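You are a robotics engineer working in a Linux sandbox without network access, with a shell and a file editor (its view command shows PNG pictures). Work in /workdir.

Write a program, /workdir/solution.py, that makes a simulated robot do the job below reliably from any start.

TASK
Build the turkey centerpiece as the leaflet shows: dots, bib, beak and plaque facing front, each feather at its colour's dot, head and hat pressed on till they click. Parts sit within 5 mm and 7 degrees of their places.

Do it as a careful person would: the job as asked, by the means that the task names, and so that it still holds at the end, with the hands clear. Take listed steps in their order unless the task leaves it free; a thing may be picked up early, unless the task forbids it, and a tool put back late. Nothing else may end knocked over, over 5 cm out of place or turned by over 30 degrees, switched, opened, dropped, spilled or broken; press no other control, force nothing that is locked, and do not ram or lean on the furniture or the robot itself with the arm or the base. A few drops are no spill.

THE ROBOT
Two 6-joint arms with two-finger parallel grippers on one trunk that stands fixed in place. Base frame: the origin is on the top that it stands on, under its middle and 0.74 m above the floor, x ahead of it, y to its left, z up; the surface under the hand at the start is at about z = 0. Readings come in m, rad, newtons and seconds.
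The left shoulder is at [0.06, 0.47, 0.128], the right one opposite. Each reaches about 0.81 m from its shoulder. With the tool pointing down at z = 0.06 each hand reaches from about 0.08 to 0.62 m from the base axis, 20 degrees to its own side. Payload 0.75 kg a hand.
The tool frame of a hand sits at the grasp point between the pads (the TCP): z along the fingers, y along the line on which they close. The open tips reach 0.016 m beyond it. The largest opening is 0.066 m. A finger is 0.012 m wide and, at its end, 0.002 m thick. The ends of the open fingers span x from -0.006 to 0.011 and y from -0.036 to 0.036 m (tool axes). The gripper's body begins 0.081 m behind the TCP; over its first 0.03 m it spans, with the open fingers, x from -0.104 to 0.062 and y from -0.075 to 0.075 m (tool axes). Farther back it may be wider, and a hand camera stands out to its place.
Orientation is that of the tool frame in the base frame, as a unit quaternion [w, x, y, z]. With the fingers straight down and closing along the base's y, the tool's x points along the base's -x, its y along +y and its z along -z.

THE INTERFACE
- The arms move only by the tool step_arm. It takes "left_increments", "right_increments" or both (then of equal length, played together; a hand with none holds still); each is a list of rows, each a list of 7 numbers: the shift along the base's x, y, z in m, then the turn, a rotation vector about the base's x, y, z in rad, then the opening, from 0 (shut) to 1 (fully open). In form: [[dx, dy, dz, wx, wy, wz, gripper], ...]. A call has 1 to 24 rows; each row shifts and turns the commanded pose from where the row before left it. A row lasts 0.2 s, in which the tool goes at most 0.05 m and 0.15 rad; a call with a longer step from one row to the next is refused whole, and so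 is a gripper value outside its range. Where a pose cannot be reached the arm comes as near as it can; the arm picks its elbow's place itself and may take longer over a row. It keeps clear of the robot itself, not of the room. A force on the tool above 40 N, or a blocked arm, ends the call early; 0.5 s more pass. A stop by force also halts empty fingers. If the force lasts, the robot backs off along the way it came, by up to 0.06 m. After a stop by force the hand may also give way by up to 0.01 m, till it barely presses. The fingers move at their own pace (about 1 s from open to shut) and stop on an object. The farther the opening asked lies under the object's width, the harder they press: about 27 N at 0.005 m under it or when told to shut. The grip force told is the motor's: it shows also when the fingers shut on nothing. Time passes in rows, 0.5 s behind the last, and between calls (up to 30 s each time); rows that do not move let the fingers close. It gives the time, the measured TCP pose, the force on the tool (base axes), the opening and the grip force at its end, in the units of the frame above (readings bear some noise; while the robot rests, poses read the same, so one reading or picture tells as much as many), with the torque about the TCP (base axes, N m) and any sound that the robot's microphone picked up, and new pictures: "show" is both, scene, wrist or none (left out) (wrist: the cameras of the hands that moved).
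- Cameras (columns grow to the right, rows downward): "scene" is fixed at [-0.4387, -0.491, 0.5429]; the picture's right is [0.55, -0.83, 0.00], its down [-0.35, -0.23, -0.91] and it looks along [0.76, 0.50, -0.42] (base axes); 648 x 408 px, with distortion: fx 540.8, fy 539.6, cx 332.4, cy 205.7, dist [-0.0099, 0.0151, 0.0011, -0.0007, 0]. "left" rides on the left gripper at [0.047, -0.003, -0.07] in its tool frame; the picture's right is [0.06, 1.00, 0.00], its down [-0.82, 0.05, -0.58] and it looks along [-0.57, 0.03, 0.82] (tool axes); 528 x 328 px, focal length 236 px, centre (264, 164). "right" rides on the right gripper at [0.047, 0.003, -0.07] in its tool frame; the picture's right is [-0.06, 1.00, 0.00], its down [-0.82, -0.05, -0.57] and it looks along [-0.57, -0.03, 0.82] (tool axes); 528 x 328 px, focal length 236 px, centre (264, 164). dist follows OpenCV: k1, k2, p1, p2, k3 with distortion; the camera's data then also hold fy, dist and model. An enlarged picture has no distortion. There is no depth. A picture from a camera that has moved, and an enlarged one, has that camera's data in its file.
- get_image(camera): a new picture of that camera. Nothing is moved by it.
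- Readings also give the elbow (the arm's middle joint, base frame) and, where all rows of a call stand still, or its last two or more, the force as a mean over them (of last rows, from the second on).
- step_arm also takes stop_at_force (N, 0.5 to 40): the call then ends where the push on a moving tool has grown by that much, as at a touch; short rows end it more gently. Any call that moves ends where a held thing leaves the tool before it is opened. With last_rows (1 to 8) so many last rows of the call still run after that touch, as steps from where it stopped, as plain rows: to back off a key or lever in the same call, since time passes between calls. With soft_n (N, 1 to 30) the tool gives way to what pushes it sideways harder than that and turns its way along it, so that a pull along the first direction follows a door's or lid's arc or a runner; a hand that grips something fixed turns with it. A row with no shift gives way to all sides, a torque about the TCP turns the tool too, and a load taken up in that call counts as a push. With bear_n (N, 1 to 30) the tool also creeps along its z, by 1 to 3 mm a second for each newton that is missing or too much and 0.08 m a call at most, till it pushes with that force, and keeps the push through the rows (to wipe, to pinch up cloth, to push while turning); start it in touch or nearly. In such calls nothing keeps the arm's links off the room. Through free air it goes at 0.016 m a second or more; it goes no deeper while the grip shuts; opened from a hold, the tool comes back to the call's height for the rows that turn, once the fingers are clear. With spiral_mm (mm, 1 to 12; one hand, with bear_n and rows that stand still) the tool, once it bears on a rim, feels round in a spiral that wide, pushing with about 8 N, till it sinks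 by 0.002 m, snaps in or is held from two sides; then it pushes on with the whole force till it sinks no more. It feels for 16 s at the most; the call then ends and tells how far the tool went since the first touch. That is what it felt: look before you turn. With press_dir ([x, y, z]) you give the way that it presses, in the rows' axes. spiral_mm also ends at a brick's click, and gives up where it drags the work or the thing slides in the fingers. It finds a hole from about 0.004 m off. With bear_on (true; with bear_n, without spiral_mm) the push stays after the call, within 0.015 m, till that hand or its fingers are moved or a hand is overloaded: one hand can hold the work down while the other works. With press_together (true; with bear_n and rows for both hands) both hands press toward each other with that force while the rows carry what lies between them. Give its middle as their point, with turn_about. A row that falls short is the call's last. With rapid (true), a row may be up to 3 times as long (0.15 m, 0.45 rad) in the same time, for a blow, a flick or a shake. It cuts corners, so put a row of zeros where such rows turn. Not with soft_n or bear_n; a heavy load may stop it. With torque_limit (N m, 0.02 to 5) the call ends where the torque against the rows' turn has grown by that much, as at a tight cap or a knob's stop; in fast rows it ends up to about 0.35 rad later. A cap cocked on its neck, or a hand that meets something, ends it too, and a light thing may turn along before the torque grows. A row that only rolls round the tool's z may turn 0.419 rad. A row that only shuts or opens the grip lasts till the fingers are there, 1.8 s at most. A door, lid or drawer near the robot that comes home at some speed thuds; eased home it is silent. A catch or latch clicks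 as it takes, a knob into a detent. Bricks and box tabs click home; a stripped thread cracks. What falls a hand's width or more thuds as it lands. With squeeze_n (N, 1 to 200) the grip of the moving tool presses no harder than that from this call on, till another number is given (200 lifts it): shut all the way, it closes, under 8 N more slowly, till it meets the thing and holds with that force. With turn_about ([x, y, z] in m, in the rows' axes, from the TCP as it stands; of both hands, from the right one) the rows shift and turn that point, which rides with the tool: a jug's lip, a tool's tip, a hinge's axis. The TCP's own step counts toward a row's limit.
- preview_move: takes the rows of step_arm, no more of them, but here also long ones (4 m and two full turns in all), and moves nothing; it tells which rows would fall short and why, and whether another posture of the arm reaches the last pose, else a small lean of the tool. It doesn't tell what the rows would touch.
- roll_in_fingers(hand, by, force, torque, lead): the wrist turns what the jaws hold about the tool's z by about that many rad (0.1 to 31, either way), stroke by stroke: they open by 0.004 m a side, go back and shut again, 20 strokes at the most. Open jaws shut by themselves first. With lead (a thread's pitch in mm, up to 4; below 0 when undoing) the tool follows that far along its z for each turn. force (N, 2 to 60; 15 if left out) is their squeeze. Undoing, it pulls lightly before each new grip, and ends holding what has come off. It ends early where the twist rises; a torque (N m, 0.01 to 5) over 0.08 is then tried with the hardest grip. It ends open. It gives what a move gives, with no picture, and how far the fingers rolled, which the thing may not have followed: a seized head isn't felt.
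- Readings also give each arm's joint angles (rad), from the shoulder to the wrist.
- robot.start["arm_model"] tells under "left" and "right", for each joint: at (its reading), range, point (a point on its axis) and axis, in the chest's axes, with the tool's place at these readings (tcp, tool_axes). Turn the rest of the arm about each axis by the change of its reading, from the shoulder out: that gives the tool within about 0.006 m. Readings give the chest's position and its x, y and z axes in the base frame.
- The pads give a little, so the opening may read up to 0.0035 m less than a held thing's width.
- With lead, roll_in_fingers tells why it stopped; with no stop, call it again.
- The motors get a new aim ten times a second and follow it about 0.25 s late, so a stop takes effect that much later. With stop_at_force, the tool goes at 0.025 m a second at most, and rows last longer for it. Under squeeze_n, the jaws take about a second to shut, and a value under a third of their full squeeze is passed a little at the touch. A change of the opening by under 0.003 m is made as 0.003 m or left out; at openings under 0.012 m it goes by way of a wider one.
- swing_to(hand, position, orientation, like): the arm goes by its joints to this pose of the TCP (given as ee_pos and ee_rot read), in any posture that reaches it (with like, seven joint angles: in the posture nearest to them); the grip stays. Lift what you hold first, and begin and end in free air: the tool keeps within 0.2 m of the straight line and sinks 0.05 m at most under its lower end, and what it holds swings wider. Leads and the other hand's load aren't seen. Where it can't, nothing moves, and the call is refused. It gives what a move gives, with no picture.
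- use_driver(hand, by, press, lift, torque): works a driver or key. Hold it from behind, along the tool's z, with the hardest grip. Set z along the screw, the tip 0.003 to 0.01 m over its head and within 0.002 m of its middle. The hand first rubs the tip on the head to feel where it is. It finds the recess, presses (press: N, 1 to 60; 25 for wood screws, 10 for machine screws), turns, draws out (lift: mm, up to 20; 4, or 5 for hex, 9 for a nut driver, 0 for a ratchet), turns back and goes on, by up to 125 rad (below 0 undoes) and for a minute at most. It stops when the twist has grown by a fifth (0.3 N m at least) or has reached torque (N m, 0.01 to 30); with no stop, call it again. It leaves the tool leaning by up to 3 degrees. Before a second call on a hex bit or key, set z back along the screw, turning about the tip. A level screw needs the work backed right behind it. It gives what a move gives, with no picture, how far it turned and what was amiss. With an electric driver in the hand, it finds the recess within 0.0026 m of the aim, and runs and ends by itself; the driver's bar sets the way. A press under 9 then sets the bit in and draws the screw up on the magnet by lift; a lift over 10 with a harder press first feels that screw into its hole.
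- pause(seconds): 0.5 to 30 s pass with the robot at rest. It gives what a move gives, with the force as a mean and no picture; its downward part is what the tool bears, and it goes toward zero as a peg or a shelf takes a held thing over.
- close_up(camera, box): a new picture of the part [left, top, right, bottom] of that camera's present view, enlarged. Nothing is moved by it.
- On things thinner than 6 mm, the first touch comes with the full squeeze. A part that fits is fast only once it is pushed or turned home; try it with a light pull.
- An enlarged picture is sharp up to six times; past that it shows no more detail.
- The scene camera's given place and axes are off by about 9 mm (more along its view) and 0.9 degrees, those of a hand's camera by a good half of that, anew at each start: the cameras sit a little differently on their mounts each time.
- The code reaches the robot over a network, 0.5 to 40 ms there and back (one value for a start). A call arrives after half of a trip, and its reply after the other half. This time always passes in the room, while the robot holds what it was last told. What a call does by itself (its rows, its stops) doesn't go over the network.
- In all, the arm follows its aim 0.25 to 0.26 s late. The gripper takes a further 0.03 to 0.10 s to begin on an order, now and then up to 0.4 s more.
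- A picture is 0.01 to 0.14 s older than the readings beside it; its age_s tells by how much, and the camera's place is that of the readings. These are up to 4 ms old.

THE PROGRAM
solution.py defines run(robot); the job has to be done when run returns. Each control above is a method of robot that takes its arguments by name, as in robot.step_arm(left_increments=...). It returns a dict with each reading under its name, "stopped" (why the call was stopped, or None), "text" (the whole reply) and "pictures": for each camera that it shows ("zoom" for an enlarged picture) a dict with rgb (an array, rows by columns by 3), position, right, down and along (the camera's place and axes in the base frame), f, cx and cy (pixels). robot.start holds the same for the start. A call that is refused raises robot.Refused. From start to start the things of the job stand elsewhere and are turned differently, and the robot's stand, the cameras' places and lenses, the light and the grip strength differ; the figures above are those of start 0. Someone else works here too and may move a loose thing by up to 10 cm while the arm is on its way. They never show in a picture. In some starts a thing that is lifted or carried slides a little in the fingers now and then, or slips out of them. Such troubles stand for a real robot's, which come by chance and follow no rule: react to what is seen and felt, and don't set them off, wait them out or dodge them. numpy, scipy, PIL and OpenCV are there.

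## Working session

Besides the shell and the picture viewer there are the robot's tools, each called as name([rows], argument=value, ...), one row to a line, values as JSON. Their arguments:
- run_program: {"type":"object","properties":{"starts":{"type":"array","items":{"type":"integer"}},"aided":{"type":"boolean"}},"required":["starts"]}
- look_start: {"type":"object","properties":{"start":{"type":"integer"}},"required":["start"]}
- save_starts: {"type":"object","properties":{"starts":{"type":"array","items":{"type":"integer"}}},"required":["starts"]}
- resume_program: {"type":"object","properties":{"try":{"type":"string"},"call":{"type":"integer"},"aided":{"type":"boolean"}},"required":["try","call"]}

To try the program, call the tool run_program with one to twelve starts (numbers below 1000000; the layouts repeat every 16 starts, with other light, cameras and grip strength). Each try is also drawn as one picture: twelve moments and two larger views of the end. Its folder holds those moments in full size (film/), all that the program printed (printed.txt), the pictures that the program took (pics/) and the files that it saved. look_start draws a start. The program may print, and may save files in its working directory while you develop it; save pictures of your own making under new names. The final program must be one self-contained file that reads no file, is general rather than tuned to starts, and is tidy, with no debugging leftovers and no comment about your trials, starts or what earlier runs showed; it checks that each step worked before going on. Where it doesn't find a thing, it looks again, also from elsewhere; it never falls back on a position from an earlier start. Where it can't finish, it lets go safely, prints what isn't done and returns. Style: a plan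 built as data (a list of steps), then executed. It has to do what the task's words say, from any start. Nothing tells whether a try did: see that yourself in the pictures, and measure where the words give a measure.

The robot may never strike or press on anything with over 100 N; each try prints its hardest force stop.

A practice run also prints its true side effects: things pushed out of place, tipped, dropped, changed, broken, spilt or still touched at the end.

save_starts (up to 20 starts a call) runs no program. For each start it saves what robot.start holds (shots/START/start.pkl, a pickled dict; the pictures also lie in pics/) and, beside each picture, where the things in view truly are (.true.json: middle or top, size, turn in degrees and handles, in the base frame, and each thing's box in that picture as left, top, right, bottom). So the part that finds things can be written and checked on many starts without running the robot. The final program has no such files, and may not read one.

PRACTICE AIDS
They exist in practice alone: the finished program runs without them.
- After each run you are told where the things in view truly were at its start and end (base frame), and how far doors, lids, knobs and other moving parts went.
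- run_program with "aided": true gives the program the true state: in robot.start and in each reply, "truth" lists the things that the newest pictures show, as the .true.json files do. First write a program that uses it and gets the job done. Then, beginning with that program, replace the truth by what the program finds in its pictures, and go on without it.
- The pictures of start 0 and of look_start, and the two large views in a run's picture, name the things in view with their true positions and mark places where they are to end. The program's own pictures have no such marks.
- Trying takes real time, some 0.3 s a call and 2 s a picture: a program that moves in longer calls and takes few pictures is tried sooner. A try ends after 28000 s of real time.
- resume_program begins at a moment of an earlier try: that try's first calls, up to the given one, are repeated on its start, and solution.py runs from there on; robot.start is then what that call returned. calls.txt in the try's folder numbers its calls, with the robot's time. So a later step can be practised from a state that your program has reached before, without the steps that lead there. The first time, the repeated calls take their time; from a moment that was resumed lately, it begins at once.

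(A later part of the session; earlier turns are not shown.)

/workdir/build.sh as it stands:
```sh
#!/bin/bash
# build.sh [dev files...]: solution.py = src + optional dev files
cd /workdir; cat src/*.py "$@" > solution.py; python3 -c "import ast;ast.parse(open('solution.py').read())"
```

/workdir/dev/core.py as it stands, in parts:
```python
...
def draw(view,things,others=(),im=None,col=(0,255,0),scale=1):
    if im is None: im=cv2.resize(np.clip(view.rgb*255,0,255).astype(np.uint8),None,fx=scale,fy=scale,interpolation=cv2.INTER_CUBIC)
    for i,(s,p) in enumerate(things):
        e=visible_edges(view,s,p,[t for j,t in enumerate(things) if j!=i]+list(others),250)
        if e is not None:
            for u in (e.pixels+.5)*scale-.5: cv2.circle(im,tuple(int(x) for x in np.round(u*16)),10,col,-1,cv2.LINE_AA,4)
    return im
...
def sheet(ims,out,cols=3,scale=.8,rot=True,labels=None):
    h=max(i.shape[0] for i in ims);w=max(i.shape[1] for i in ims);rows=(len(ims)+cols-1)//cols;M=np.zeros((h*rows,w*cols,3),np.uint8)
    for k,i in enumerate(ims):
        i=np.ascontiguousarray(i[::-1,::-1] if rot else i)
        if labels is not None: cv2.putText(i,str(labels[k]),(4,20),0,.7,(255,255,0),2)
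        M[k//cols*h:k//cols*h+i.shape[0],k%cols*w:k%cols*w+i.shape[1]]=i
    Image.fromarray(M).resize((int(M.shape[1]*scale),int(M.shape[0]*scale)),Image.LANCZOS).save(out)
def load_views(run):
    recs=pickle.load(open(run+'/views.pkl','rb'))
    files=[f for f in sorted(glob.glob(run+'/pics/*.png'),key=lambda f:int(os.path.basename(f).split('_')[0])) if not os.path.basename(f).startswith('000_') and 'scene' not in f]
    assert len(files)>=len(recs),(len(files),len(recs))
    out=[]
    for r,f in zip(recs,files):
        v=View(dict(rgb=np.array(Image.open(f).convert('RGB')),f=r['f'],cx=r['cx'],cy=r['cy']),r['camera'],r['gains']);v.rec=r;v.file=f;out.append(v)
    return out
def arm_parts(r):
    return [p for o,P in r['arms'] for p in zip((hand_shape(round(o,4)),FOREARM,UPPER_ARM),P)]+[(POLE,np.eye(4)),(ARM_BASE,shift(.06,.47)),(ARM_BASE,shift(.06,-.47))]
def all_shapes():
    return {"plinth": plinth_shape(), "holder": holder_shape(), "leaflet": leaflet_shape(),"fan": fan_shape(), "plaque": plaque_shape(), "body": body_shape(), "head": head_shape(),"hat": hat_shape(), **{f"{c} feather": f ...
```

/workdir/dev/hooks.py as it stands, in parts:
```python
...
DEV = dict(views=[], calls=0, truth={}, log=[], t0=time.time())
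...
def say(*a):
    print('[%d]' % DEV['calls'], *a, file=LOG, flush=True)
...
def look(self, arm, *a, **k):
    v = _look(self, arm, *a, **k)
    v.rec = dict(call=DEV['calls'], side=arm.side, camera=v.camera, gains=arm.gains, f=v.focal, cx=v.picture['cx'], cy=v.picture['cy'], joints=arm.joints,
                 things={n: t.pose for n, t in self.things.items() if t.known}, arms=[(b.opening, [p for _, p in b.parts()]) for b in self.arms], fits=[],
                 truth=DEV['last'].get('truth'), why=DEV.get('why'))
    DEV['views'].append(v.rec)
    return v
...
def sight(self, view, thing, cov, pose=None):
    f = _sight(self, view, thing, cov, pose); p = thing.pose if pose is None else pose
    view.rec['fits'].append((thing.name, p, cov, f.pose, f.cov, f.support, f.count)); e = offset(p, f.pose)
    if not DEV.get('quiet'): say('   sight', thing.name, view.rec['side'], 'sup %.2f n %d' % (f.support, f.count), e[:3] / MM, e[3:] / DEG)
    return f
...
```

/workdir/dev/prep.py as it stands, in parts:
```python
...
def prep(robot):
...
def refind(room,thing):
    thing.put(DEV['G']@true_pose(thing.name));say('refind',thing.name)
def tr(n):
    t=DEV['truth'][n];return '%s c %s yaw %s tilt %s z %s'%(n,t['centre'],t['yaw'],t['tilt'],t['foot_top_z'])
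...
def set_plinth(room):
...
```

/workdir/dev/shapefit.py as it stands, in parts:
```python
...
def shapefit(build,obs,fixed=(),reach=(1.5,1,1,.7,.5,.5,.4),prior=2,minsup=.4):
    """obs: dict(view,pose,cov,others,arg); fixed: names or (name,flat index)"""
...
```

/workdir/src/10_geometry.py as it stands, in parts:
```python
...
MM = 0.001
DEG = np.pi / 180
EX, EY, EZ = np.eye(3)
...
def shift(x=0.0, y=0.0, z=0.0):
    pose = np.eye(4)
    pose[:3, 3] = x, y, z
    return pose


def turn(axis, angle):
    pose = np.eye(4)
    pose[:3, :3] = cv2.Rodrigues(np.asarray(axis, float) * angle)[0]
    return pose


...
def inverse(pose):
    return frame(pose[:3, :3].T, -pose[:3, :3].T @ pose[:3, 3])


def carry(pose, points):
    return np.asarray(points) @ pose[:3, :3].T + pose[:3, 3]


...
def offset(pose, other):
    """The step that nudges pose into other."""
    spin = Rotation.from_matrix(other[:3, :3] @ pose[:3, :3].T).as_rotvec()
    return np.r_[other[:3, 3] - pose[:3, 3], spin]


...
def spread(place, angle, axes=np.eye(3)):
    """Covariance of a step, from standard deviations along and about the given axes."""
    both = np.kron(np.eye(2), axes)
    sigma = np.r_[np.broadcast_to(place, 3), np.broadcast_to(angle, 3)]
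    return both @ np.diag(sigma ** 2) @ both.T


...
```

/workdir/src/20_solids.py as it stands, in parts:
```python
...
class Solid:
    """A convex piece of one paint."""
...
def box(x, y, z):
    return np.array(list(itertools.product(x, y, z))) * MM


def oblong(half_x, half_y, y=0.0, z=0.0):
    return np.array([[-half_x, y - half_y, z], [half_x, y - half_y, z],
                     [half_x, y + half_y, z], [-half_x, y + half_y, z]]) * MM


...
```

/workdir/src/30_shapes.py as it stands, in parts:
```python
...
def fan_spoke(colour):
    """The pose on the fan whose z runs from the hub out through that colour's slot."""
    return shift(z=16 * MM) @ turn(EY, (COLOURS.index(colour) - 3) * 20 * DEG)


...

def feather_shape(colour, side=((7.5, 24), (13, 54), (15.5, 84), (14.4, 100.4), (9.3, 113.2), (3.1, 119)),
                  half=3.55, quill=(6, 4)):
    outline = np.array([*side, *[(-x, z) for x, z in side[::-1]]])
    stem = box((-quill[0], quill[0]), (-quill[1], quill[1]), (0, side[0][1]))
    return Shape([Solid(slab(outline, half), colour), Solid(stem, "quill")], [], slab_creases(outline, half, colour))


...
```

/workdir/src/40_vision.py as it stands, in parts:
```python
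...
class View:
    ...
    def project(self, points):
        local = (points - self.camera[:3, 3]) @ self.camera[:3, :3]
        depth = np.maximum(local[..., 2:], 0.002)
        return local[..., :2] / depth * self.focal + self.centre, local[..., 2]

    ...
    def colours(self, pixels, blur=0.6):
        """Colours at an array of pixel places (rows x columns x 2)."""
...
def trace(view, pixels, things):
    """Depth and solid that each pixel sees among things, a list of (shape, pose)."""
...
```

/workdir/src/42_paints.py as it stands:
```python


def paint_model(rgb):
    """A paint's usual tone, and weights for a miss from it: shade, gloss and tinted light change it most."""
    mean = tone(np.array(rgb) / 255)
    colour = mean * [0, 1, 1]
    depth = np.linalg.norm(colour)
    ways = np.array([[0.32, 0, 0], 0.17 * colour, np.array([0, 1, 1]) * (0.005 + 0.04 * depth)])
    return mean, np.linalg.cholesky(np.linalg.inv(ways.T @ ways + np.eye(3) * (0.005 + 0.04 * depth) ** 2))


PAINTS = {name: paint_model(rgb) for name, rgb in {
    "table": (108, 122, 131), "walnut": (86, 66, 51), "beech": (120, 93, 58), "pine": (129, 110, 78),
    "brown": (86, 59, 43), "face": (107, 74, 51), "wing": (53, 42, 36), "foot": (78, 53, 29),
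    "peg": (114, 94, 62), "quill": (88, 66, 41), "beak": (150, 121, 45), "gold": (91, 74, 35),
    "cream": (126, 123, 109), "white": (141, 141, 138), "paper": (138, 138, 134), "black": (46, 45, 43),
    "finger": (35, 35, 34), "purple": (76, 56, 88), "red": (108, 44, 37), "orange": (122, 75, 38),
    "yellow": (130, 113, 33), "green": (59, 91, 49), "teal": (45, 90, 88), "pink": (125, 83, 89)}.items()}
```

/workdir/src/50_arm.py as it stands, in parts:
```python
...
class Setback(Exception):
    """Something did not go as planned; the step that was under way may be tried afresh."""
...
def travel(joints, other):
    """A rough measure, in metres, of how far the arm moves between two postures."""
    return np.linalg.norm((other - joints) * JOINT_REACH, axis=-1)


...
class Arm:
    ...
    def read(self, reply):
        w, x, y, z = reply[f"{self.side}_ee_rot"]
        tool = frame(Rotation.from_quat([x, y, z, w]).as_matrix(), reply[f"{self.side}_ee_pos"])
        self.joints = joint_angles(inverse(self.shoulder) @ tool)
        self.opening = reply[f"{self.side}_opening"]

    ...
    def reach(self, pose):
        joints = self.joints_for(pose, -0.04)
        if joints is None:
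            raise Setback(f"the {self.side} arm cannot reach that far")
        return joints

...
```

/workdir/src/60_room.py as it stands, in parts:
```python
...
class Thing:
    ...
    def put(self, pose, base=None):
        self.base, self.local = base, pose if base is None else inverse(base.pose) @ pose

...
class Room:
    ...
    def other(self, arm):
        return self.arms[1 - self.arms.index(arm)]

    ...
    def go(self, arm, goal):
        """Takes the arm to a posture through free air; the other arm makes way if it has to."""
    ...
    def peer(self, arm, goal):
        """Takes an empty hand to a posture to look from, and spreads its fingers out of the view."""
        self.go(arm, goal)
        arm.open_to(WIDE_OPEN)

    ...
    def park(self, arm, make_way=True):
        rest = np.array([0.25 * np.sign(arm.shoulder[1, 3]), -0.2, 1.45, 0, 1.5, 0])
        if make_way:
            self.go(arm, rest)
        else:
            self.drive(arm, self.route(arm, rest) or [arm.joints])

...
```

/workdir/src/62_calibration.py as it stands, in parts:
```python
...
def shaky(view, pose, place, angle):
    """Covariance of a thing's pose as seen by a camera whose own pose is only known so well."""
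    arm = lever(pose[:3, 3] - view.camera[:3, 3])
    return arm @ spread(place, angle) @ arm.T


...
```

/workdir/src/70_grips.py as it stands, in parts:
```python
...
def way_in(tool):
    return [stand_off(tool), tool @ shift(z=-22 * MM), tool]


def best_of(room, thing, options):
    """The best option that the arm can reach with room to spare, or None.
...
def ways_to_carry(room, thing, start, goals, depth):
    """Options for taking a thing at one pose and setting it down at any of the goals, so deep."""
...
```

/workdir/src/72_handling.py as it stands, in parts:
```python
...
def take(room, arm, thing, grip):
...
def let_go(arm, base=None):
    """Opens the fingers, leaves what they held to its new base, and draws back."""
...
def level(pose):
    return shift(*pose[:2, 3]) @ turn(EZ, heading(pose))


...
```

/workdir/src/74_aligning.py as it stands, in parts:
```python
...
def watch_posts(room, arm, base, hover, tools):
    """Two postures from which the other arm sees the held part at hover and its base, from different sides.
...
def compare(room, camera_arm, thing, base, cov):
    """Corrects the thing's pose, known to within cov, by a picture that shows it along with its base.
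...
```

View /workdir/pics/a.png

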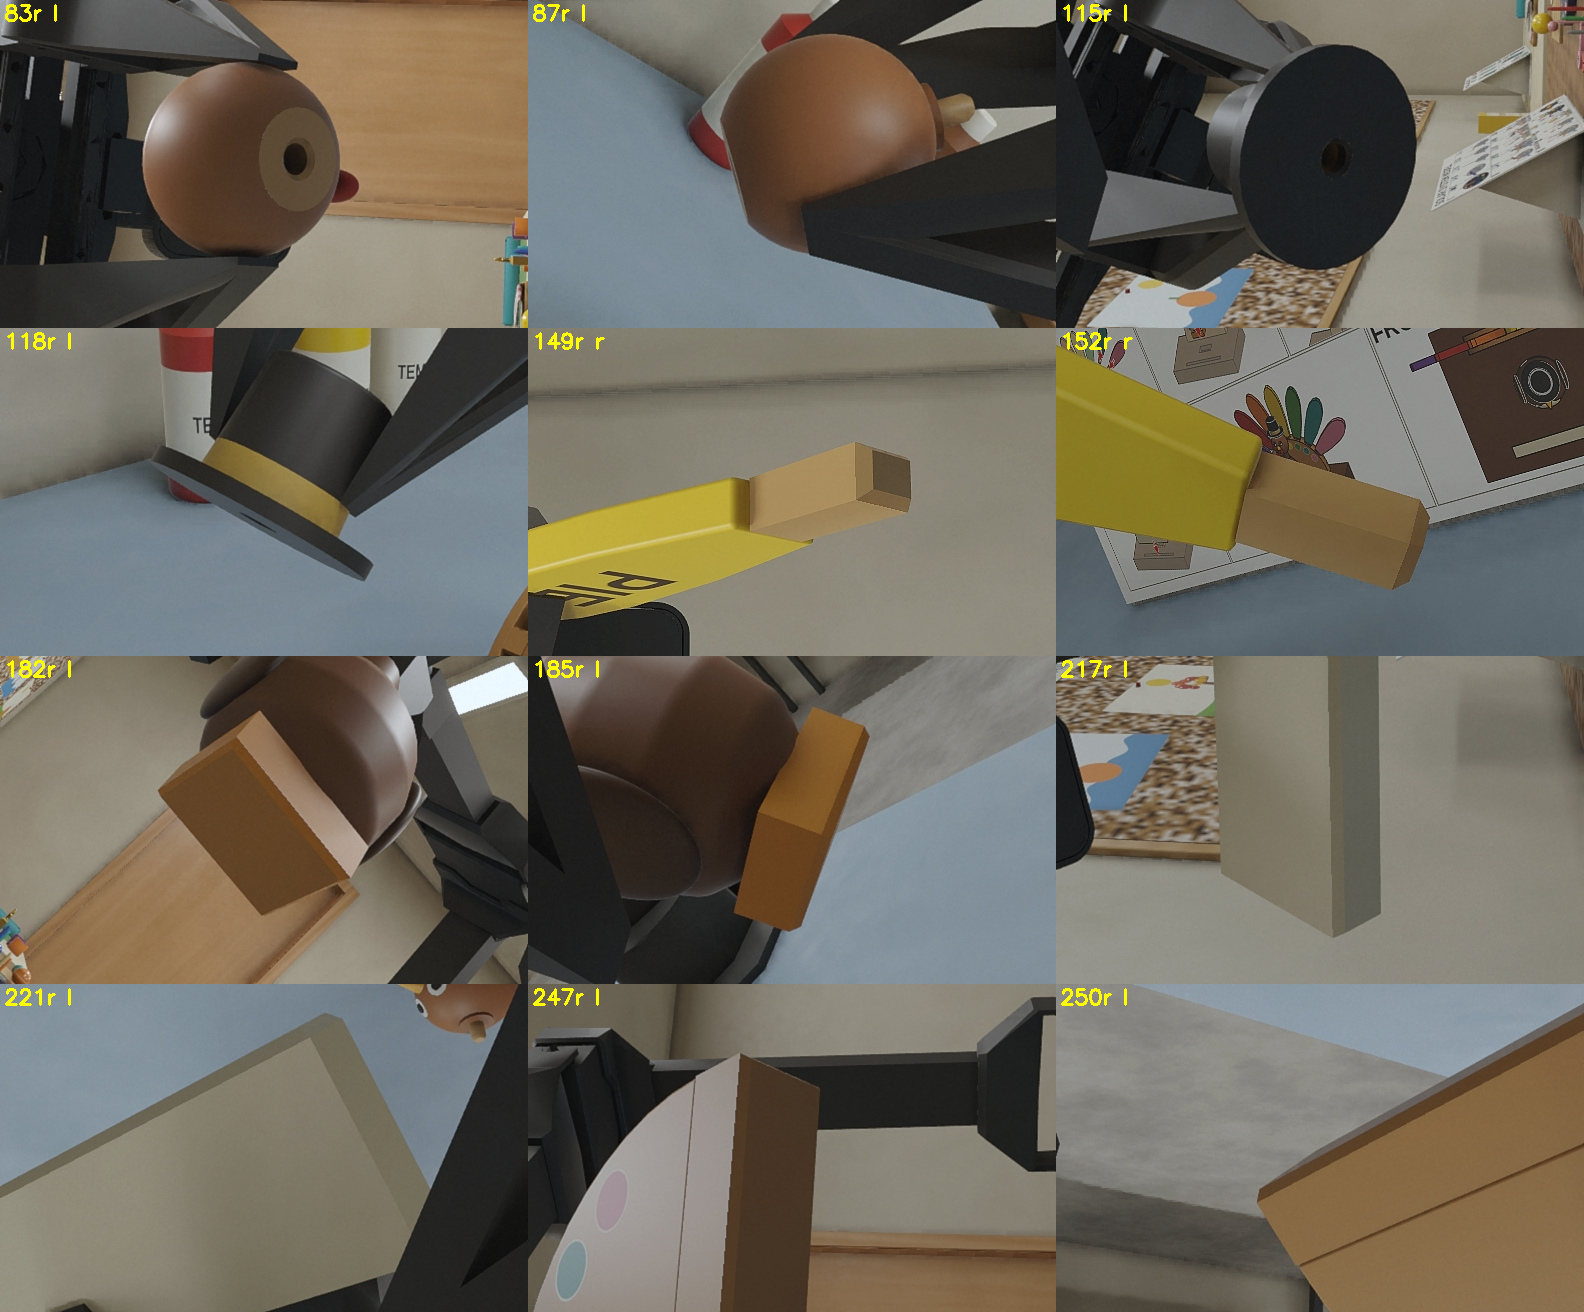

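```bash
cd /workdir
python3 - <<'E'
import re
s=open('src/30_shapes.py').read()
s=s.replace("""                  half=3.55, quill=(6, 4)):""","""                  half=3.55, quill=(5.5, 3.4), tip=(4.3, 2.2, 2)):""")
s=s.replace("""    stem = box((-quill[0], quill[0]), (-quill[1], quill[1]), (0, side[0][1]))
""","""    stem = np.r_[oblong(*tip[:2]), oblong(*quill, 0, tip[2]), oblong(*quill, 0, side[0][1])]
""")
open('src/30_shapes.py','w').write(s)
E
cat > dev/b6.py <<'E'
exec(open('dev/shapefit.py').read())
S=all_shapes();obs=[];cols=[]
PAINTS['quill']=paint_model((112,90,55))
for run in sorted(glob.glob('runs/013_start*')+glob.glob('runs/011_start*')+['runs/014_start0']):
    try: V=load_views(run)
    except Exception as e: print(run,e);continue
    for v in V:
        T=v.rec['things']
        for n,p in T.items():
            if 'feather' not in n: continue
            f=[f for f in v.rec['fits'] if f[0]==n]
            if '014' in run and v.rec['call'] in(149,152) and n[0]=='y': P=p;cov=spread(2*MM,2*DEG)
            elif f and f[0][5]>.7 and f[0][3][2,3]>.08: P=f[0][3];cov=spread(1*MM,1*DEG)
            else: continue
            oth=arm_parts(v.rec)+[(S[m],Q) for m,Q in T.items() if m!=n]
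            obs.append(dict(view=v,pose=P,cov=cov,others=oth,arg=(n.split()[0],)))
            px=v.project(carry(P,[[0,0,.012]]))[0]
            if trace(v,px,oth+[(S[n],P)])[1][0] is S[n].solids[1]: cols.append(v.colours(px[None],1.5)[0,0]*255)
print(len(obs),np.array(cols).round())
shapefit(feather_shape,obs,fixed=[('side',11),('side',4)])
sheet([draw(o['view'],[(o['shape'],o['fit'].pose)],o['others']) for o in obs[-6:]],'pics/a.png',3,1)
E
python3 dev/b6.py
```

```text
14 [[115.  95.  63.]
 [120.  98.  66.]
 [103.  76.  48.]
 [125. 101.  66.]
 [112.  91.  58.]
 [117.  95.  61.]
 [129. 104.  66.]
 [130. 106.  67.]
 [104.  83.  53.]
 [105.  84.  54.]
 [145. 122.  79.]
 [120.  98.  60.]]
feather_shape support [0.97 0.96 0.9  0.89 0.95 0.83 0.84 0.82 0.89 0.89 0.99 0.98 0.79 0.87] rms 0.41
   side ((7.46, 24.53), (12.77, 54.59), (15.5, 85.45), (14.41, 100.67), (9.53, 113.06), (2.4, 119.0)) sd [0.04 0.08 0.09 0.55 0.   0.45 0.13 0.58 0.43 0.5  0.34 0.  ]
   half 3.72 sd [0.01]
   quill (5.42, 3.72) sd [0.06 0.04]
   tip (3.66, 3.08, 2.0) sd [0.12 0.09 0.13]
```

```bash
cd /workdir && python3 - <<'E'
s=open('src/30_shapes.py').read()
s=s.replace("side=((7.5, 24), (13, 54), (15.5, 84), (14.4, 100.4), (9.3, 113.2), (3.1, 119))","side=((7.5, 24.5), (12.8, 54.5), (15.5, 85), (14.4, 100.6), (9.4, 113.1), (2.7, 119))")
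s=s.replace("half=3.55, quill=(5.5, 3.4), tip=(4.3, 2.2, 2)","half=3.7, quill=(5.45, 3.75), tip=(3.7, 3, 2)").replace('Solid(stem, "quill")','Solid(stem, "peg")')
open('src/30_shapes.py','w').write(s)
s=open('src/42_paints.py').read()
s=s.replace('"peg": (114, 94, 62), "quill": (88, 66, 41),','"peg": (114, 93, 60),')
open('src/42_paints.py','w').write(s)
E
cat dev/e8.py | cut -c1-240; grep -v sight runs/013_start0/dev.txt | sed -n 1,22p | cut -c1-200
```

```text
def follow2(arm,path,relax,hold,slack,gain):
    steps=np.diff([arm.joints,*path],axis=0);leads=slack*np.sign(steps)*(abs(steps).sum(0)>.0007)
    aims=[*(path+leads)]+[path[-1]+leads[-1]]*hold+[path[-1]]*relax
    if relax or (np.sign(leads[0])!=np.sign(arm.lead)).any(): aims=[arm.joints+leads[0]]+aims
    arm.lead=leads[-1]*(1-relax)
    arm.send(np.array(aims)+arm.sag);arm.sag=arm.sag+gain*(path[-1]-arm.joints)
def run2(robot):
    room=Room(robot);rng=np.random.default_rng(int(abs(robot.start['left_ee_pos'][1])*1e4));out=[]
    for a in room.arms: room.rise(a)
    for a in room.arms: room.park(a)
    S1=JOINT_SLACK;S2=np.array([3,6.5,6,1.5,1.5,2.5])*.001
    variants=[(1,2,S1,1,2.5),(0,0,S1,1,5),(0,0,S2,1,5),(0,0,S2,.6,5),(0,0,S2,.6,2.5),(0,1,S2,.6,1.7),(0,0,S2*.6,1,2.5)]
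    for arm in room.arms:
        s=np.sign(arm.shoulder[1,3])
        for k in range(3):
            while True:
                lean=rng.uniform(-.7,.7);across=bearing(-s*60*DEG+rng.uniform(-.3,.3),0);along=carry(turn(across,lean),-EZ)
                P=pointing(along,across*rng.choice([-1,1]),[.3+rng.uniform(-.05,.05),s*rng.uniform(0,.12),.22]);d=carry(turn(across,lean*1.4),-EZ);tip=P@shift(z=.06)
                if all(arm.joints_for(shift(*(d*t))@P,.1) is not None for t in(-.03,.03)): break
            room.floor=.19;room.go(arm,arm.reach(shift(*(-d*.02))@P))
            for vi in rng.permutation(len(variants)):
                relax,hold,slack,gain,row=variants[vi];arm.glide(shift(*(-d*.012+rng.normal(size=3)*.001))@P);arm.lead=np.zeros(6)
                for st in range(4):
                    G=shift(*(d*(st*.005)))@P;path=np.array([arm.reach(p) for p in between(arm.pose,G,row*MM*1.2)])
                    follow2(arm,path,relax,hold,slack,gain)
                    e=offset(G@shift(z=.06),arm.pose@shift(z=.06));lat=e[:3]-d*(e[:3]@d)
                    out.append((vi,st,np.linalg.norm(lat)/MM,e[:3]@d/MM,*((arm.joints-path[-1])*1000)))
                if not relax: arm.send([arm.aim-arm.lead])
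        room.park(arm)
    np.save('pos.npy',np.array(out))
[66] rms [0.49 0.74 0.96 0.57 0.35 0.41]
[66] plinth to go [ 99.67 -20.74] -3.102427913802289
[66] path 15
[82] plinth c [0.293, 0.046, 0.016] yaw 30.0 tilt 0 z [0.0, 0.032]
[82] plinth to go [13.56  7.25] 1.4913890310566187
[82] == fan right lean 20
[94] opening 0.018 for 0.018600000000000002 26.8
[100]   cmp left [0.48 0.56 0.97] [-0.12  0.07  0.09] sd [0.89 0.29 0.77]
[102]   cmp left [-0.11 -0.61  0.05] [-0.08 -0.08 -0.12] sd [0.7  0.22 0.61]
[106]   cmp left [ 1.19  0.28 -1.05] [-0.37 -0.9  -0.04] sd [0.29 0.17 0.19]
[107]   cmp right [-0.   -0.01  0.06] [0.01 0.14 0.06] sd [0.24 0.15 0.18]
[111]   TRIAL fan spiral from [ 1.47  1.83 13.55] to [ 1.44 -1.3   2.42  1.86 -1.13  0.54] IN 16s right joints allow a turn about the tool's z of: [2.269, -3.665] | the right tool went since the first
[114]   cmp left [ 3.6  -0.64  3.47] [ 1.12 -3.   -1.22] sd [0.35 0.74 0.47]
[115]   cmp right [-0.12  0.52  0.38] [-0.7  -0.26  0.37] sd [0.31 0.48 0.29]
[119]     touch [ 1.16  1.93 10.98  0.53 -0.61  0.15] right joints allow a turn about the tool's z of: [2.269, -3.665]
[120]     wipe 3 [ 2.04  1.09 10.66  0.72 -0.89  0.05] right joints allow a turn about the tool's z of: [2.269, -3.665]
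[121]     wipe 4.5 [ 3.12  1.33  9.95  0.79 -1.03  0.2 ] right joints allow a turn about the tool's z of: [2.269, -3.665]
[122]     wipe 6 [ 2.46  0.62 -1.53  0.52 -0.73 -0.02] right joints allow a turn about the tool's z of: [2.269, -3.665]
[122]   TRIAL fan wipe from [-1.11 -0.08 10.84] to [ 2.46  0.62 -1.53  0.52 -0.73 -0.02] IN 17s right joints allow a turn about the tool's z of: [2.269, -3.665] plinth c [0.294, 0.047, 0.016] yaw 30.0
[125]   cmp left [-0.61  0.01  1.27] [0.51 0.93 0.11] sd [0.31 0.78 0.54]
[126]   cmp right [-0.2   0.6   0.45] [-0.42 -0.25  0.01] sd [0.26 0.43 0.28]
[130]   TRIAL fan spiral from [-2.03  1.5  14.02] to [ 1.15  1.09  7.4   2.29 -1.88  0.22] IN 18s right joints allow a turn about the tool's z of: [2.269, -3.665] | the right tool went since the first
```

```bash
cd /workdir && cat > src/76_seating.py <<'E'


# ---------------------------------------------------------------- putting a held part into its seat

@dataclass
class Seat:
    """A part's pose on its base, how deep it goes in, and in how many turns it looks the same.
    foot gives the half sizes of a sharp-edged foot; a part without one has a lead-in of its own."""
    part: str
    base: str
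    pose: np.ndarray
    depth: float
    turns: int = 1
    foot: tuple = ()
    clicks: bool = False


def entry(seat, signs):
    """A part's poses, seen from its seat: those that lead up to the rim, and those within it.
    A sharp foot dips one corner in, slantwise, finds the two walls there, and then comes upright."""
    if not seat.foot:
        return ([shift(z=seat.depth + height * MM) for height in (12, 8, 4)],
                [shift(z=seat.depth - 5.5 * MM), shift(z=-1.5 * MM)])
    foot, press = np.array(seat.foot) * MM, 2 * MM
    lean = np.minimum(np.arcsin(2.25 * MM / foot), 15 * DEG)
    tilted = turn(EY, signs[0] * lean[0]) @ turn(EX, -signs[1] * lean[1]) @ shift(*(-foot * signs))
    poses = [shift(*(signs * (foot + np.minimum(-foot * np.sin(lean) - height, press))), seat.depth + height) @ tilted
             for height in np.array([11, 7, 3, -5]) * MM]
    return poses[:3], [poses[3], shift(*(signs * press), 2 * MM), shift(*(signs * press), -1.5 * MM)]


def track_plinth(room, arm):
    """Follows the plinth, which slides a little when a part is pushed into it."""
    plinth = room.things["plinth"]
    view = room.look(arm, carry(plinth.pose, plinth.shape.points), 15)
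    doubt = shaky(view, plinth.pose, 1 * MM, 0.3 * DEG) + spread([4 * MM, 4 * MM, 0], [0, 0, 2 * DEG])
    found = room.sight(view, plinth, doubt)
    if found.support > 0.45:
        plinth.put(level(found.pose))


class Seating:
    """One arm fits the part that it holds while the other watches."""

    def __init__(self, room, arm, seat, local):
        self.room, self.arm, self.watcher, self.seat, self.local = room, arm, room.other(arm), seat, local
        self.part, self.base = room.things[seat.part], room.things[seat.base]
        self.cov = spread(1.5 * MM, 1.5 * DEG)
        corners = itertools.product((-1, 1), repeat=2) if seat.foot else [(1, 1)]
        ways = [entry(seat, np.array(signs)) for signs in corners]
        options = [(arm, arm.hold, [self.tool_for(pose) for pose in above + within], above, within)
                   for above, within in ways]
        tools, self.above, self.within = (best_of(room, self.part, options) or options[0])[2:]
        self.hover = shift(z=seat.depth + 14 * MM)
        self.posts = watch_posts(room, arm, self.base, self.goal @ self.hover,
                                 [self.tool_for(self.hover), tools[0], tools[3], *way_in(tools[-1])])

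    @property
    def goal(self):
        return self.base.pose @ self.local

    @property
    def height(self):
        """How far the part stands out of its seat."""
        return (inverse(self.goal) @ self.part.pose)[2, 3]

    def tool_for(self, pose):
        return self.goal @ pose @ inverse(self.part.local)

    def check(self, arm):
        cov = compare(self.room, arm, self.part, self.base, self.cov)
        self.cov = self.cov if cov is None else cov
        return cov is not None

    def line_up(self):
        """Measures the hovering part against its base from two sides and from the hand that holds it."""
        seen = 0
        for post in sorted(self.posts, key=lambda joints: travel(joints, self.watcher.joints)):
            self.room.peer(self.watcher, post)
            seen += self.check(self.watcher)
        return seen + self.check(self.arm)

    def enter(self):
        """Leads the part in; tells whether it went in or stuck on the rim."""
        for pose in self.above:
            self.arm.glide(self.tool_for(pose))
        for pose in self.within:
            self.arm.glide(self.tool_for(pose), 2.5 * MM, touching=True)
            if self.seat.clicks:
                return self.height < self.seat.depth - 2.5 * MM
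            if self.height - pose[2, 3] > 4 * MM:
                return False
        return True

    def press(self):
        """Presses ever harder till the part clicks; tells whether it did."""
        for beyond in range(4, 28, 4):
            if "click" in self.arm.glide(self.tool_for(shift(z=-beyond * MM)), 2.5 * MM, touching=True):
                return True
        return False

    def back_off(self):
        way_out = self.goal[:3, 2] * (self.hover[2, 3] - self.height)
        self.arm.glide(shift(*way_out) @ self.arm.pose, 4 * MM, touching=True)
        self.arm.glide(self.tool_for(self.hover))
        track_plinth(self.room, self.watcher)
        self.cov = self.cov + spread(1.5 * MM, 1.5 * DEG)
E
cat > dev/e10.py <<'E'
SEATS=[Seat('fan','plinth',shift(0,56*MM,21*MM),11*MM,1,(66,9.3))]+[Seat(c+' feather','fan',fan_spoke(c)@shift(z=43*MM),23*MM,2) for c in 'yellow green orange red purple teal pink'.split()]+[Seat('body','plinth',shift(0,-2*MM,21*MM),11*MM,1,(20,14)),Seat('head','body',shift(z=84*MM),7*MM,1,(),True),Seat('hat','head',shift(z=35.7*MM),7*MM,24,(),True),Seat('plaque','plinth',shift(0,-60*MM,21*MM),11*MM,1,(60,6))]
def err(s):
    e=offset(s.goal,s.part.pose);R=s.goal[:3,:3];return np.r_[e[:3]@R/MM,e[3:]@R/DEG].round(1)
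_check=Seating.check
def check(s,a):
    p=s.part.pose;ok=_check(s,a);R=s.goal[:3,:3];e=offset(p,s.part.pose)
    say('  cmp',a.side[0],*((e[:3]@R/MM,e[3:]@R/DEG,'sd',np.sqrt(np.diag(R.T@s.cov[:3,:3]@R))/MM) if ok else ['failed']));return ok
Seating.check=check
_glide=Arm.glide
def glide(arm,pose,*a,**k):
    h=_glide(arm,pose,*a,**k);s=DEV.get('s')
    if s and arm.held:
        e=offset(pose@s.part.local,s.part.pose);R=s.goal[:3,:3];L=DEV['last']
        say('    glide z %.1f miss'%(s.height/MM),(e[:3]@R/MM).round(1),(e[3:]@R/DEG).round(1),'F',(np.array(L[arm.side+'_ft_force'])@R).round(0),'op %.1f'%(arm.opening/MM),[l for l in h.split('\n') if 'heard' in l] or '')
    return h
Arm.glide=glide
def job(room,seat,trials):
    T=room.things;thing,base=T[seat.part],T[seat.base];DEV['s']=None
    for k in range(3):
        o=best_of(room,thing,ways_to_carry(room,thing,thing.pose,[base.pose@seat.pose@turn(EZ,k*2*np.pi/seat.turns) for k in range(seat.turns)],seat.depth))
        if o is None: raise Setback('no carry')
        arm,grip,tools,goal=o;w=room.other(arm);say('==',seat.part,arm.side,'lean %.0f'%np.degrees(np.arccos(-grip.pose[2,2])))
        room.park(w)
        try: take(room,arm,thing,grip);break
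        except Setback as e:
            say(e)
            if arm.held: raise
            refind(room,thing)
    arm.glide(thing.pose@shift(z=(45 if thing.kind=='feather' else 30)*MM)@grip.pose)
    s=Seating(room,arm,seat,inverse(base.pose)@goal)
    room.go(arm,arm.reach(s.tool_for(s.hover@shift(z=15*MM))));arm.glide(s.tool_for(s.hover));DEV['s']=s
    for k in range(trials+6):
        s.line_up();ok=s.enter();say('  TRIAL',thing.kind,'IN' if ok else 'OUT',err(s))
        if ok and k>=trials: break
        s.back_off()
    else: raise Setback('would not go in')
    if seat.clicks: say('  PRESS',s.press(),err(s))
    DEV['s']=None;let_go(arm,base);thing.put(s.goal,base);track_plinth(room,w);s.cov=spread(1*MM,2*DEG);s.check(w);say('  END',err(s),tr(seat.part))
def run2(robot):
    room=prep(robot);DEV['quiet']=1;set_plinth(room)
    for seat in SEATS: job(room,seat,2 if seat.foot else 0)
E
./build.sh dev/hooks.py dev/prep.py dev/e10.py && timeout 550 python3 dev/fake.py 0; grep -v "glide\|cmp" /tmp/fake/dev.txt | tail -12 | cut -c1-150
```

```text
[467]   PRESS False [ -0.  -0. -24.   0.  -0.  -0.]
[472]   END [0. 0. 0. 0. 0. 0.] head c [0.321, -0.241, 0.021] yaw -143.0 tilt 0 z [0.0, 0.043]
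[472] == hat right lean 20
[498]   TRIAL hat IN [-0.  -0.   1.5  0.   0.   0. ]
[504]   PRESS False [ -0.  -0. -24.   0.   0.   0.]
[509]   END [0. 0. 0. 0. 0. 0.] hat c [0.455, -0.403, 0.014] yaw 169.0 tilt 0 z [0.0, 0.027]
[509] == plaque right lean 10
[538]   TRIAL plaque IN [-2.  -2.  -1.5 -0.  -0.   0. ]
[553]   TRIAL plaque IN [-2.  -2.  -1.5  0.  -0.   0. ]
[568]   TRIAL plaque IN [-2.  -2.  -1.5 -0.   0.  -0. ]
[573]   END [-0. -0.  0.  0.  0.  0.] plaque c [0.203, -0.305, 0.018] yaw 108.0 tilt 0 z [0.0, 0.036]
[573] cpu 20 s, wall 19 s
```

run_program(starts=[0,5,8,14], aided=true)

```text
start 0: the program ran to its end; ended at 458 s after 209 calls; force stops 0; side effects: tk fan is still touched; picture: runs/015_start0/film.png
truly, at the start (base frame, m): turkey plinth middle [0.206, 0.073, 0.016], turned 35.0 degrees; tail fan middle [0.428, -0.274, 0.041], turned -85.0 degrees; purple feather middle [0.451, 0.388, 0.066], turned -106.0 degrees; red feather middle [0.356, 0.384, 0.066], turned -106.0 degrees; orange feather middle [0.391, 0.503, 0.066], turned -106.0 degrees; yellow feather middle [0.434, 0.329, 0.066], turned -106.0 degrees; green feather middle [0.339, 0.324, 0.066], turned -106.0 degrees; teal feather middle [0.469, 0.448, 0.066], turned -106.0 degrees; pink feather middle [0.373, 0.443, 0.066], turned -106.0 degrees; turkey body middle [0.488, -0.025, 0.045], turned -89.0 degrees; thanks plaque middle [0.203, -0.305, 0.018], turned 108.0 degrees; turkey head middle [0.321, -0.241, 0.021], turned -143.0 degrees; pilgrim hat middle [0.455, -0.403, 0.014], turned 169.0 degrees; feather holder middle [0.408, 0.401, 0.013], turned -106.0 degrees; turkey leaflet middle [0.682, 0.276, 0.133], turned -99.0 degrees
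truly, at the end (base frame, m): turkey plinth middle [0.294, 0.046, 0.016], turned 31.0 degrees; tail fan middle [0.264, 0.095, 0.096], turned 31.0 degrees; purple feather middle [0.451, 0.388, 0.066], turned -106.0 degrees; red feather middle [0.356, 0.384, 0.066], turned -106.0 degrees; orange feather middle [0.391, 0.503, 0.066], turned -106.0 degrees; yellow feather middle [0.434, 0.329, 0.066], turned -106.0 degrees; green feather middle [0.339, 0.324, 0.066], turned -106.0 degrees; teal feather middle [0.469, 0.448, 0.066], turned -106.0 degrees; turkey body middle [0.488, -0.025, 0.045], turned -89.0 degrees; thanks plaque middle [0.203, -0.305, 0.018], turned 108.0 degrees; turkey head middle [0.321, -0.241, 0.021], turned -143.0 degrees; pilgrim hat middle [0.455, -0.403, 0.014], turned 169.0 degrees; feather holder middle [0.408, 0.401, 0.013], turned -106.0 degrees; turkey leaflet middle [0.682, 0.276, 0.133], turned -99.0 degrees
SETBACK would not go in

start 5: the program ran to its end; ended at 525 s after 239 calls; force stops 0; side effects: tk fan is still touched; picture: runs/015_start5/film.png
truly, at the start (base frame, m): turkey plinth middle [0.275, 0.09, 0.016], turned 163.0 degrees; tail fan middle [0.472, -0.252, 0.041], turned -112.0 degrees; purple feather middle [0.374, 0.336, 0.066], turned -99.0 degrees; red feather middle [0.281, 0.32, 0.066], turned -99.0 degrees; orange feather middle [0.3, 0.442, 0.066], turned -99.0 degrees; yellow feather middle [0.365, 0.275, 0.066], turned -99.0 degrees; green feather middle [0.271, 0.258, 0.066], turned -99.0 degrees; teal feather middle [0.384, 0.397, 0.066], turned -99.0 degrees; pink feather middle [0.291, 0.381, 0.066], turned -99.0 degrees; turkey body middle [0.101, -0.091, 0.045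], turned 137.0 degrees; thanks plaque middle [0.279, -0.153, 0.018], turned -86.0 degrees; turkey head middle [0.336, -0.214, 0.021], turned -87.0 degrees; pilgrim hat middle [0.435, -0.417, 0.014], turned 27.0 degrees; feather holder middle [0.33, 0.343, 0.013], turned -99.0 degrees; turkey leaflet middle [0.664, 0.428, 0.133], turned -93.0 degrees
truly, at the end (base frame, m): turkey plinth middle [0.316, 0.055, 0.016], turned 37.0 degrees; tail fan middle [0.282, 0.103, 0.092], turned 37.0 degrees; purple feather middle [0.374, 0.336, 0.066], turned -99.0 degrees; red feather middle [0.281, 0.32, 0.066], turned -99.0 degrees; orange feather middle [0.3, 0.442, 0.066], turned -99.0 degrees; yellow feather middle [0.365, 0.275, 0.066], turned -99.0 degrees; green feather middle [0.271, 0.258, 0.066], turned -99.0 degrees; teal feather middle [0.384, 0.397, 0.066], turned -99.0 degrees; pink feather middle [0.291, 0.381, 0.066], turned -99.0 degrees; turkey body middle [0.101, -0.091, 0.045], turned 137.0 degrees; thanks plaque middle [0.279, -0.153, 0.018], turned -86.0 degrees; turkey head middle [0.336, -0.214, 0.021], turned -87.0 degrees; feather holder middle [0.33, 0.343, 0.013], turned -99.0 degrees; turkey leaflet middle [0.664, 0.428, 0.133], turned -93.0 degrees
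SETBACK would not go in

start 8: the program ran to its end; ended at 440 s after 209 calls; force stops 0; side effects: tk fan is still touched; picture: runs/015_start8/film.png
truly, at the start (base frame, m): turkey plinth middle [0.262, 0.149, 0.016], turned 2.0 degrees; tail fan middle [0.365, -0.26, 0.041], turned -80.0 degrees; purple feather middle [0.396, 0.469, 0.066], turned -61.0 degrees; red feather middle [0.332, 0.398, 0.066], turned -61.0 degrees; orange feather middle [0.272, 0.507, 0.066], turned -61.0 degrees; yellow feather middle [0.425, 0.414, 0.066], turned -61.0 degrees; green feather middle [0.362, 0.344, 0.066], turned -61.0 degrees; teal feather middle [0.366, 0.523, 0.066], turned -61.0 degrees; pink feather middle [0.302, 0.452, 0.066], turned -61.0 degrees; turkey body middle [0.49, -0.011, 0.045], turned -4.0 degrees; thanks plaque middle [0.178, -0.153, 0.018], turned -54.0 degrees; turkey head middle [0.267, -0.194, 0.021], turned -114.0 degrees; pilgrim hat middle [0.165, -0.368, 0.014], turned -115.0 degrees; feather holder middle [0.356, 0.447, 0.013], turned -61.0 degrees; turkey leaflet middle [0.626, 0.44, 0.133], turned -78.0 degrees
truly, at the end (base frame, m): turkey plinth middle [0.308, 0.052, 0.016], turned 29.0 degrees; tail fan middle [0.28, 0.098, 0.099], turned 28.0 degrees; purple feather middle [0.396, 0.469, 0.066], turned -61.0 degrees; red feather middle [0.332, 0.398, 0.066], turned -61.0 degrees; orange feather middle [0.272, 0.507, 0.066], turned -61.0 degrees; yellow feather middle [0.425, 0.414, 0.066], turned -61.0 degrees; green feather middle [0.362, 0.344, 0.066], turned -61.0 degrees; teal feather middle [0.366, 0.523, 0.066], turned -61.0 degrees; pink feather middle [0.302, 0.452, 0.066], turned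 -61.0 degrees; turkey body middle [0.49, -0.011, 0.045], turned -4.0 degrees; thanks plaque middle [0.178, -0.153, 0.018], turned -54.0 degrees; turkey head middle [0.267, -0.194, 0.021], turned -114.0 degrees; pilgrim hat middle [0.165, -0.368, 0.014], turned -115.0 degrees; feather holder middle [0.356, 0.447, 0.013], turned -61.0 degrees
SETBACK would not go in

start 14: the program ran to its end; ended at 474 s after 218 calls; force stops 0; side effects: tk fan is still touched; picture: runs/015_start14/film.png
truly, at the start (base frame, m): turkey plinth middle [0.242, 0.034, 0.016], turned 35.0 degrees; tail fan middle [0.469, -0.286, 0.041], turned -80.0 degrees; purple feather middle [0.423, 0.352, 0.066], turned -82.0 degrees; red feather middle [0.338, 0.309, 0.066], turned -82.0 degrees; orange feather middle [0.321, 0.432, 0.066], turned -82.0 degrees; yellow feather middle [0.432, 0.291, 0.066], turned -82.0 degrees; green feather middle [0.347, 0.248, 0.066], turned -82.0 degrees; teal feather middle [0.414, 0.414, 0.066], turned -82.0 degrees; pink feather middle [0.33, 0.37, 0.066], turned -82.0 degrees; turkey body middle [0.465, 0.097, 0.045], turned 55.0 degrees; thanks plaque middle [0.253, -0.287, 0.018], turned -117.0 degrees; turkey head middle [0.347, -0.186, 0.021], turned -80.0 degrees; pilgrim hat middle [0.407, -0.357, 0.014], turned -84.0 degrees; feather holder middle [0.379, 0.346, 0.013], turned -82.0 degrees; turkey leaflet middle [0.682, 0.333, 0.133], turned -84.0 degrees
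truly, at the end (base frame, m): turkey plinth middle [0.294, 0.039, 0.016], turned 31.0 degrees; tail fan middle [0.266, 0.086, 0.089], turned 31.0 degrees; purple feather middle [0.423, 0.352, 0.066], turned -82.0 degrees; red feather middle [0.338, 0.309, 0.066], turned -82.0 degrees; orange feather middle [0.321, 0.432, 0.066], turned -82.0 degrees; yellow feather middle [0.432, 0.291, 0.066], turned -82.0 degrees; green feather middle [0.347, 0.248, 0.066], turned -82.0 degrees; teal feather middle [0.414, 0.414, 0.066], turned -82.0 degrees; pink feather middle [0.33, 0.37, 0.066], turned -82.0 degrees; turkey body middle [0.465, 0.097, 0.045], turned 55.0 degrees; thanks plaque middle [0.253, -0.287, 0.018], turned -117.0 degrees; turkey head middle [0.347, -0.186, 0.021], turned -80.0 degrees; pilgrim hat middle [0.407, -0.357, 0.014], turned -84.0 degrees; feather holder middle [0.379, 0.346, 0.013], turned -82.0 degrees; turkey leaflet middle [0.682, 0.333, 0.133], turned -84.0 degrees
SETBACK would not go in
```

```bash
cd /workdir && sed -n 6,42p runs/015_start0/dev.txt | cut -c1-150; grep -h TRIAL runs/015_start{5,8}/dev.txt | cut -c1-100
```

```text
[81] == fan right lean 20
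[102]   cmp l [ 1.08  2.2  -6.1 ] [ 0.18 -0.49 -0.33] sd [0.36 0.87 0.57]
[105]   cmp l [-0.08 -0.22 -0.16] [ 0.13 -0.1   0.11] sd [0.31 0.22 0.21]
[106]   cmp r [-0.1  -0.01 -0.06] [-0.03 -0.02  0.04] sd [0.26 0.2  0.2 ]
[107]     glide z 17.7 miss [-0.1  1.8 -8.8] [-0.4  0.7 -0.2] F [ 6.  6. -2.] op 18.0 
[108]     glide z 23.2 miss [1.7 0.2 0.7] [ 0.1 -0.5  0.3] F [10.  9. -1.] op 18.0 
[109]     glide z 18.4 miss [-2.  -0.9 -0.1] [-0.3  0.3  0.2] F [-2. -0. -3.] op 18.0 
[110]     glide z 15.2 miss [3.  3.1 4.7] [ 0.5 -0.4 -0.3] F [8. 7. 0.] op 18.0 
[110]   TRIAL fan OUT [ 0.9  0.8 15.2 14.5 -2.4 -0. ]
[111]     glide z 28.0 miss [2.5 3.7 3. ] [ 0.6 -0.2 -0.1] F [ 6.  6. -2.] op 18.0 
[112]     glide z 33.1 miss [2.  1.4 8.1] [ 0.7 -0.7 -0.6] F [-5. -4. -3.] op 18.0 
[115]   cmp l [-1.65 -0.84 -0.12] [0.04 0.6  0.24] sd [0.92 0.28 0.82]
[119]   cmp l [-0.15  0.1  -0.38] [-0.08 -0.06  0.02] sd [0.32 0.2  0.2 ]
[120]   cmp r [-0.18  0.05 -0.04] [-0.15  0.06  0.04] sd [0.27 0.18 0.19]
[121]     glide z 17.8 miss [-1.4 -0.1 -8.7] [-0.5  0.6  0.4] F [ 2.  2. -3.] op 18.0 
[122]     glide z 22.4 miss [ 1.2 -0.9 -0.1] [-0.1 -0.2  0.2] F [ 5.  4. -2.] op 18.0 
[123]     glide z 18.3 miss [ 0.2 -0.6 -0.2] [-0.  -0.  -0.3] F [ 4.  4. -1.] op 18.0 
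[124]     glide z 16.1 miss [1.5 2.1 5.6] [ 0.4 -0.2  0.1] F [ 8.  7. -1.] op 18.0 
[124]   TRIAL fan OUT [-0.6 -0.2 16.1 14.4 -2.2  0.3]
[125]     glide z 25.7 miss [-0.1  1.6  0.7] [0.3 0.1 0.1] F [ 5.  5. -2.] op 18.0 
[126]     glide z 34.9 miss [-1.4  1.3  9.9] [ 0.6 -0.3 -0.1] F [-11. -12.  -4.] op 18.0 
[129]   cmp l [ 1.68 -1.52  0.54] [ 1.49 -0.41 -0.16] sd [0.42 0.88 0.55]
[133]   cmp l [0.15 0.21 0.18] [-0.9   0.18 -0.03] sd [0.34 0.2  0.2 ]
[134]   cmp r [-0.1   0.04 -0.03] [-0.18  0.03  0.06] sd [0.27 0.18 0.19]
[135]     glide z 16.1 miss [ -0.9  -0.3 -10.3] [-0.4  0.6 -0.1] F [-4. -3. -4.] op 18.0 
[136]     glide z 23.2 miss [1.1 0.8 0.7] [-0.1 -0.1  0. ] F [ 3.  2. -3.] op 18.0 
[137]     glide z 18.4 miss [ 0.1  1.3 -0.1] [0.3 0.1 0. ] F [11. 10. -0.] op 18.0 
[138]     glide z 17.8 miss [ 3.1 -0.6  7.3] [ 0.3 -0.8 -0. ] F [ 4.  5. -1.] op 18.0 
[138]   TRIAL fan OUT [ 1.  -2.9 17.8 14.3 -2.8  0.3]
[139]     glide z 26.8 miss [-0.5 -1.6  1.8] [-0.2 -0.1  0.4] F [ 7.  6. -2.] op 18.0 
[140]     glide z 34.9 miss [-0.  -1.2  9.9] [ 0.5 -0.7  0.1] F [-12. -12.  -4.] op 18.0 
[143]   cmp l [-2.46  1.62  0.54] [-0.39  0.21 -0.14] sd [0.93 0.28 0.82]
[146]   cmp l [ 0.31  0.18 -0.71] [-0.2  -0.42  0.02] sd [0.33 0.21 0.2 ]
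[147]   cmp r [-0.14 -0.02 -0.04] [0.02 0.11 0.06] sd [0.27 0.18 0.19]
[148]     glide z 16.8 miss [ 1.6  0.1 -9.7] [-0.7  0.7  0. ] F [ 7.  6. -1.] op 18.0 
[149]     glide z 22.6 miss [0.  0.  0.1] [ 0.1 -0.3  0.1] F [ 7.  6. -1.] op 18.0 
[150]     glide z 17.3 miss [-2.1 -0.9 -1.2] [-0.3  0.5  0. ] F [-1. -1. -4.] op 18.0 
[135]   TRIAL fan OUT [-0.6 -0.7 18.  14.4 -2.4  0.2]
[150]   TRIAL fan OUT [-0.2 -0.5  9.8  0.7 -0.4  0.5]
[165]   TRIAL fan OUT [-0.  -0.4  8.1  0.7 -0.5  0.8]
[179]   TRIAL fan OUT [-1.3 -1.  15.  14.5 -2.6  0.3]
[194]   TRIAL fan OUT [ 0.9 -0.3  8.6  0.9 -0.4  0.6]
[208]   TRIAL fan OUT [-0.1  0.6 14.9 14.6 -2.5  0.4]
[222]   TRIAL fan OUT [-0.3 -0.6 14.7 14.4 -2.5  0.2]
[236]   TRIAL fan OUT [-0.6 -0.5 14.7 14.6 -2.5  0.3]
[109]   TRIAL fan OUT [ 1.2 -0.9 14.7 14.2 -2.3  0.1]
[123]   TRIAL fan OUT [-1.9 -2.  14.5  0.8 -0.3 -0.4]
[137]   TRIAL fan OUT [-3.3 -0.6 13.4  1.1 -0.4  0.2]
[151]   TRIAL fan OUT [-1.  -1.3 13.7  1.3 -0.7 -0.5]
[164]   TRIAL fan OUT [ 0.  -0.2 14.6 14.6 -2.6 -0.1]
[178]   TRIAL fan OUT [-2.9  0.1 13.4  0.9 -0.8 -0.3]
[192]   TRIAL fan OUT [ 0.1 -0.7 14.9  1.2 -0.9 -0.6]
[206]   TRIAL fan OUT [-0.1 -3.5 14.   0.7 -0.6 -0.7]
```

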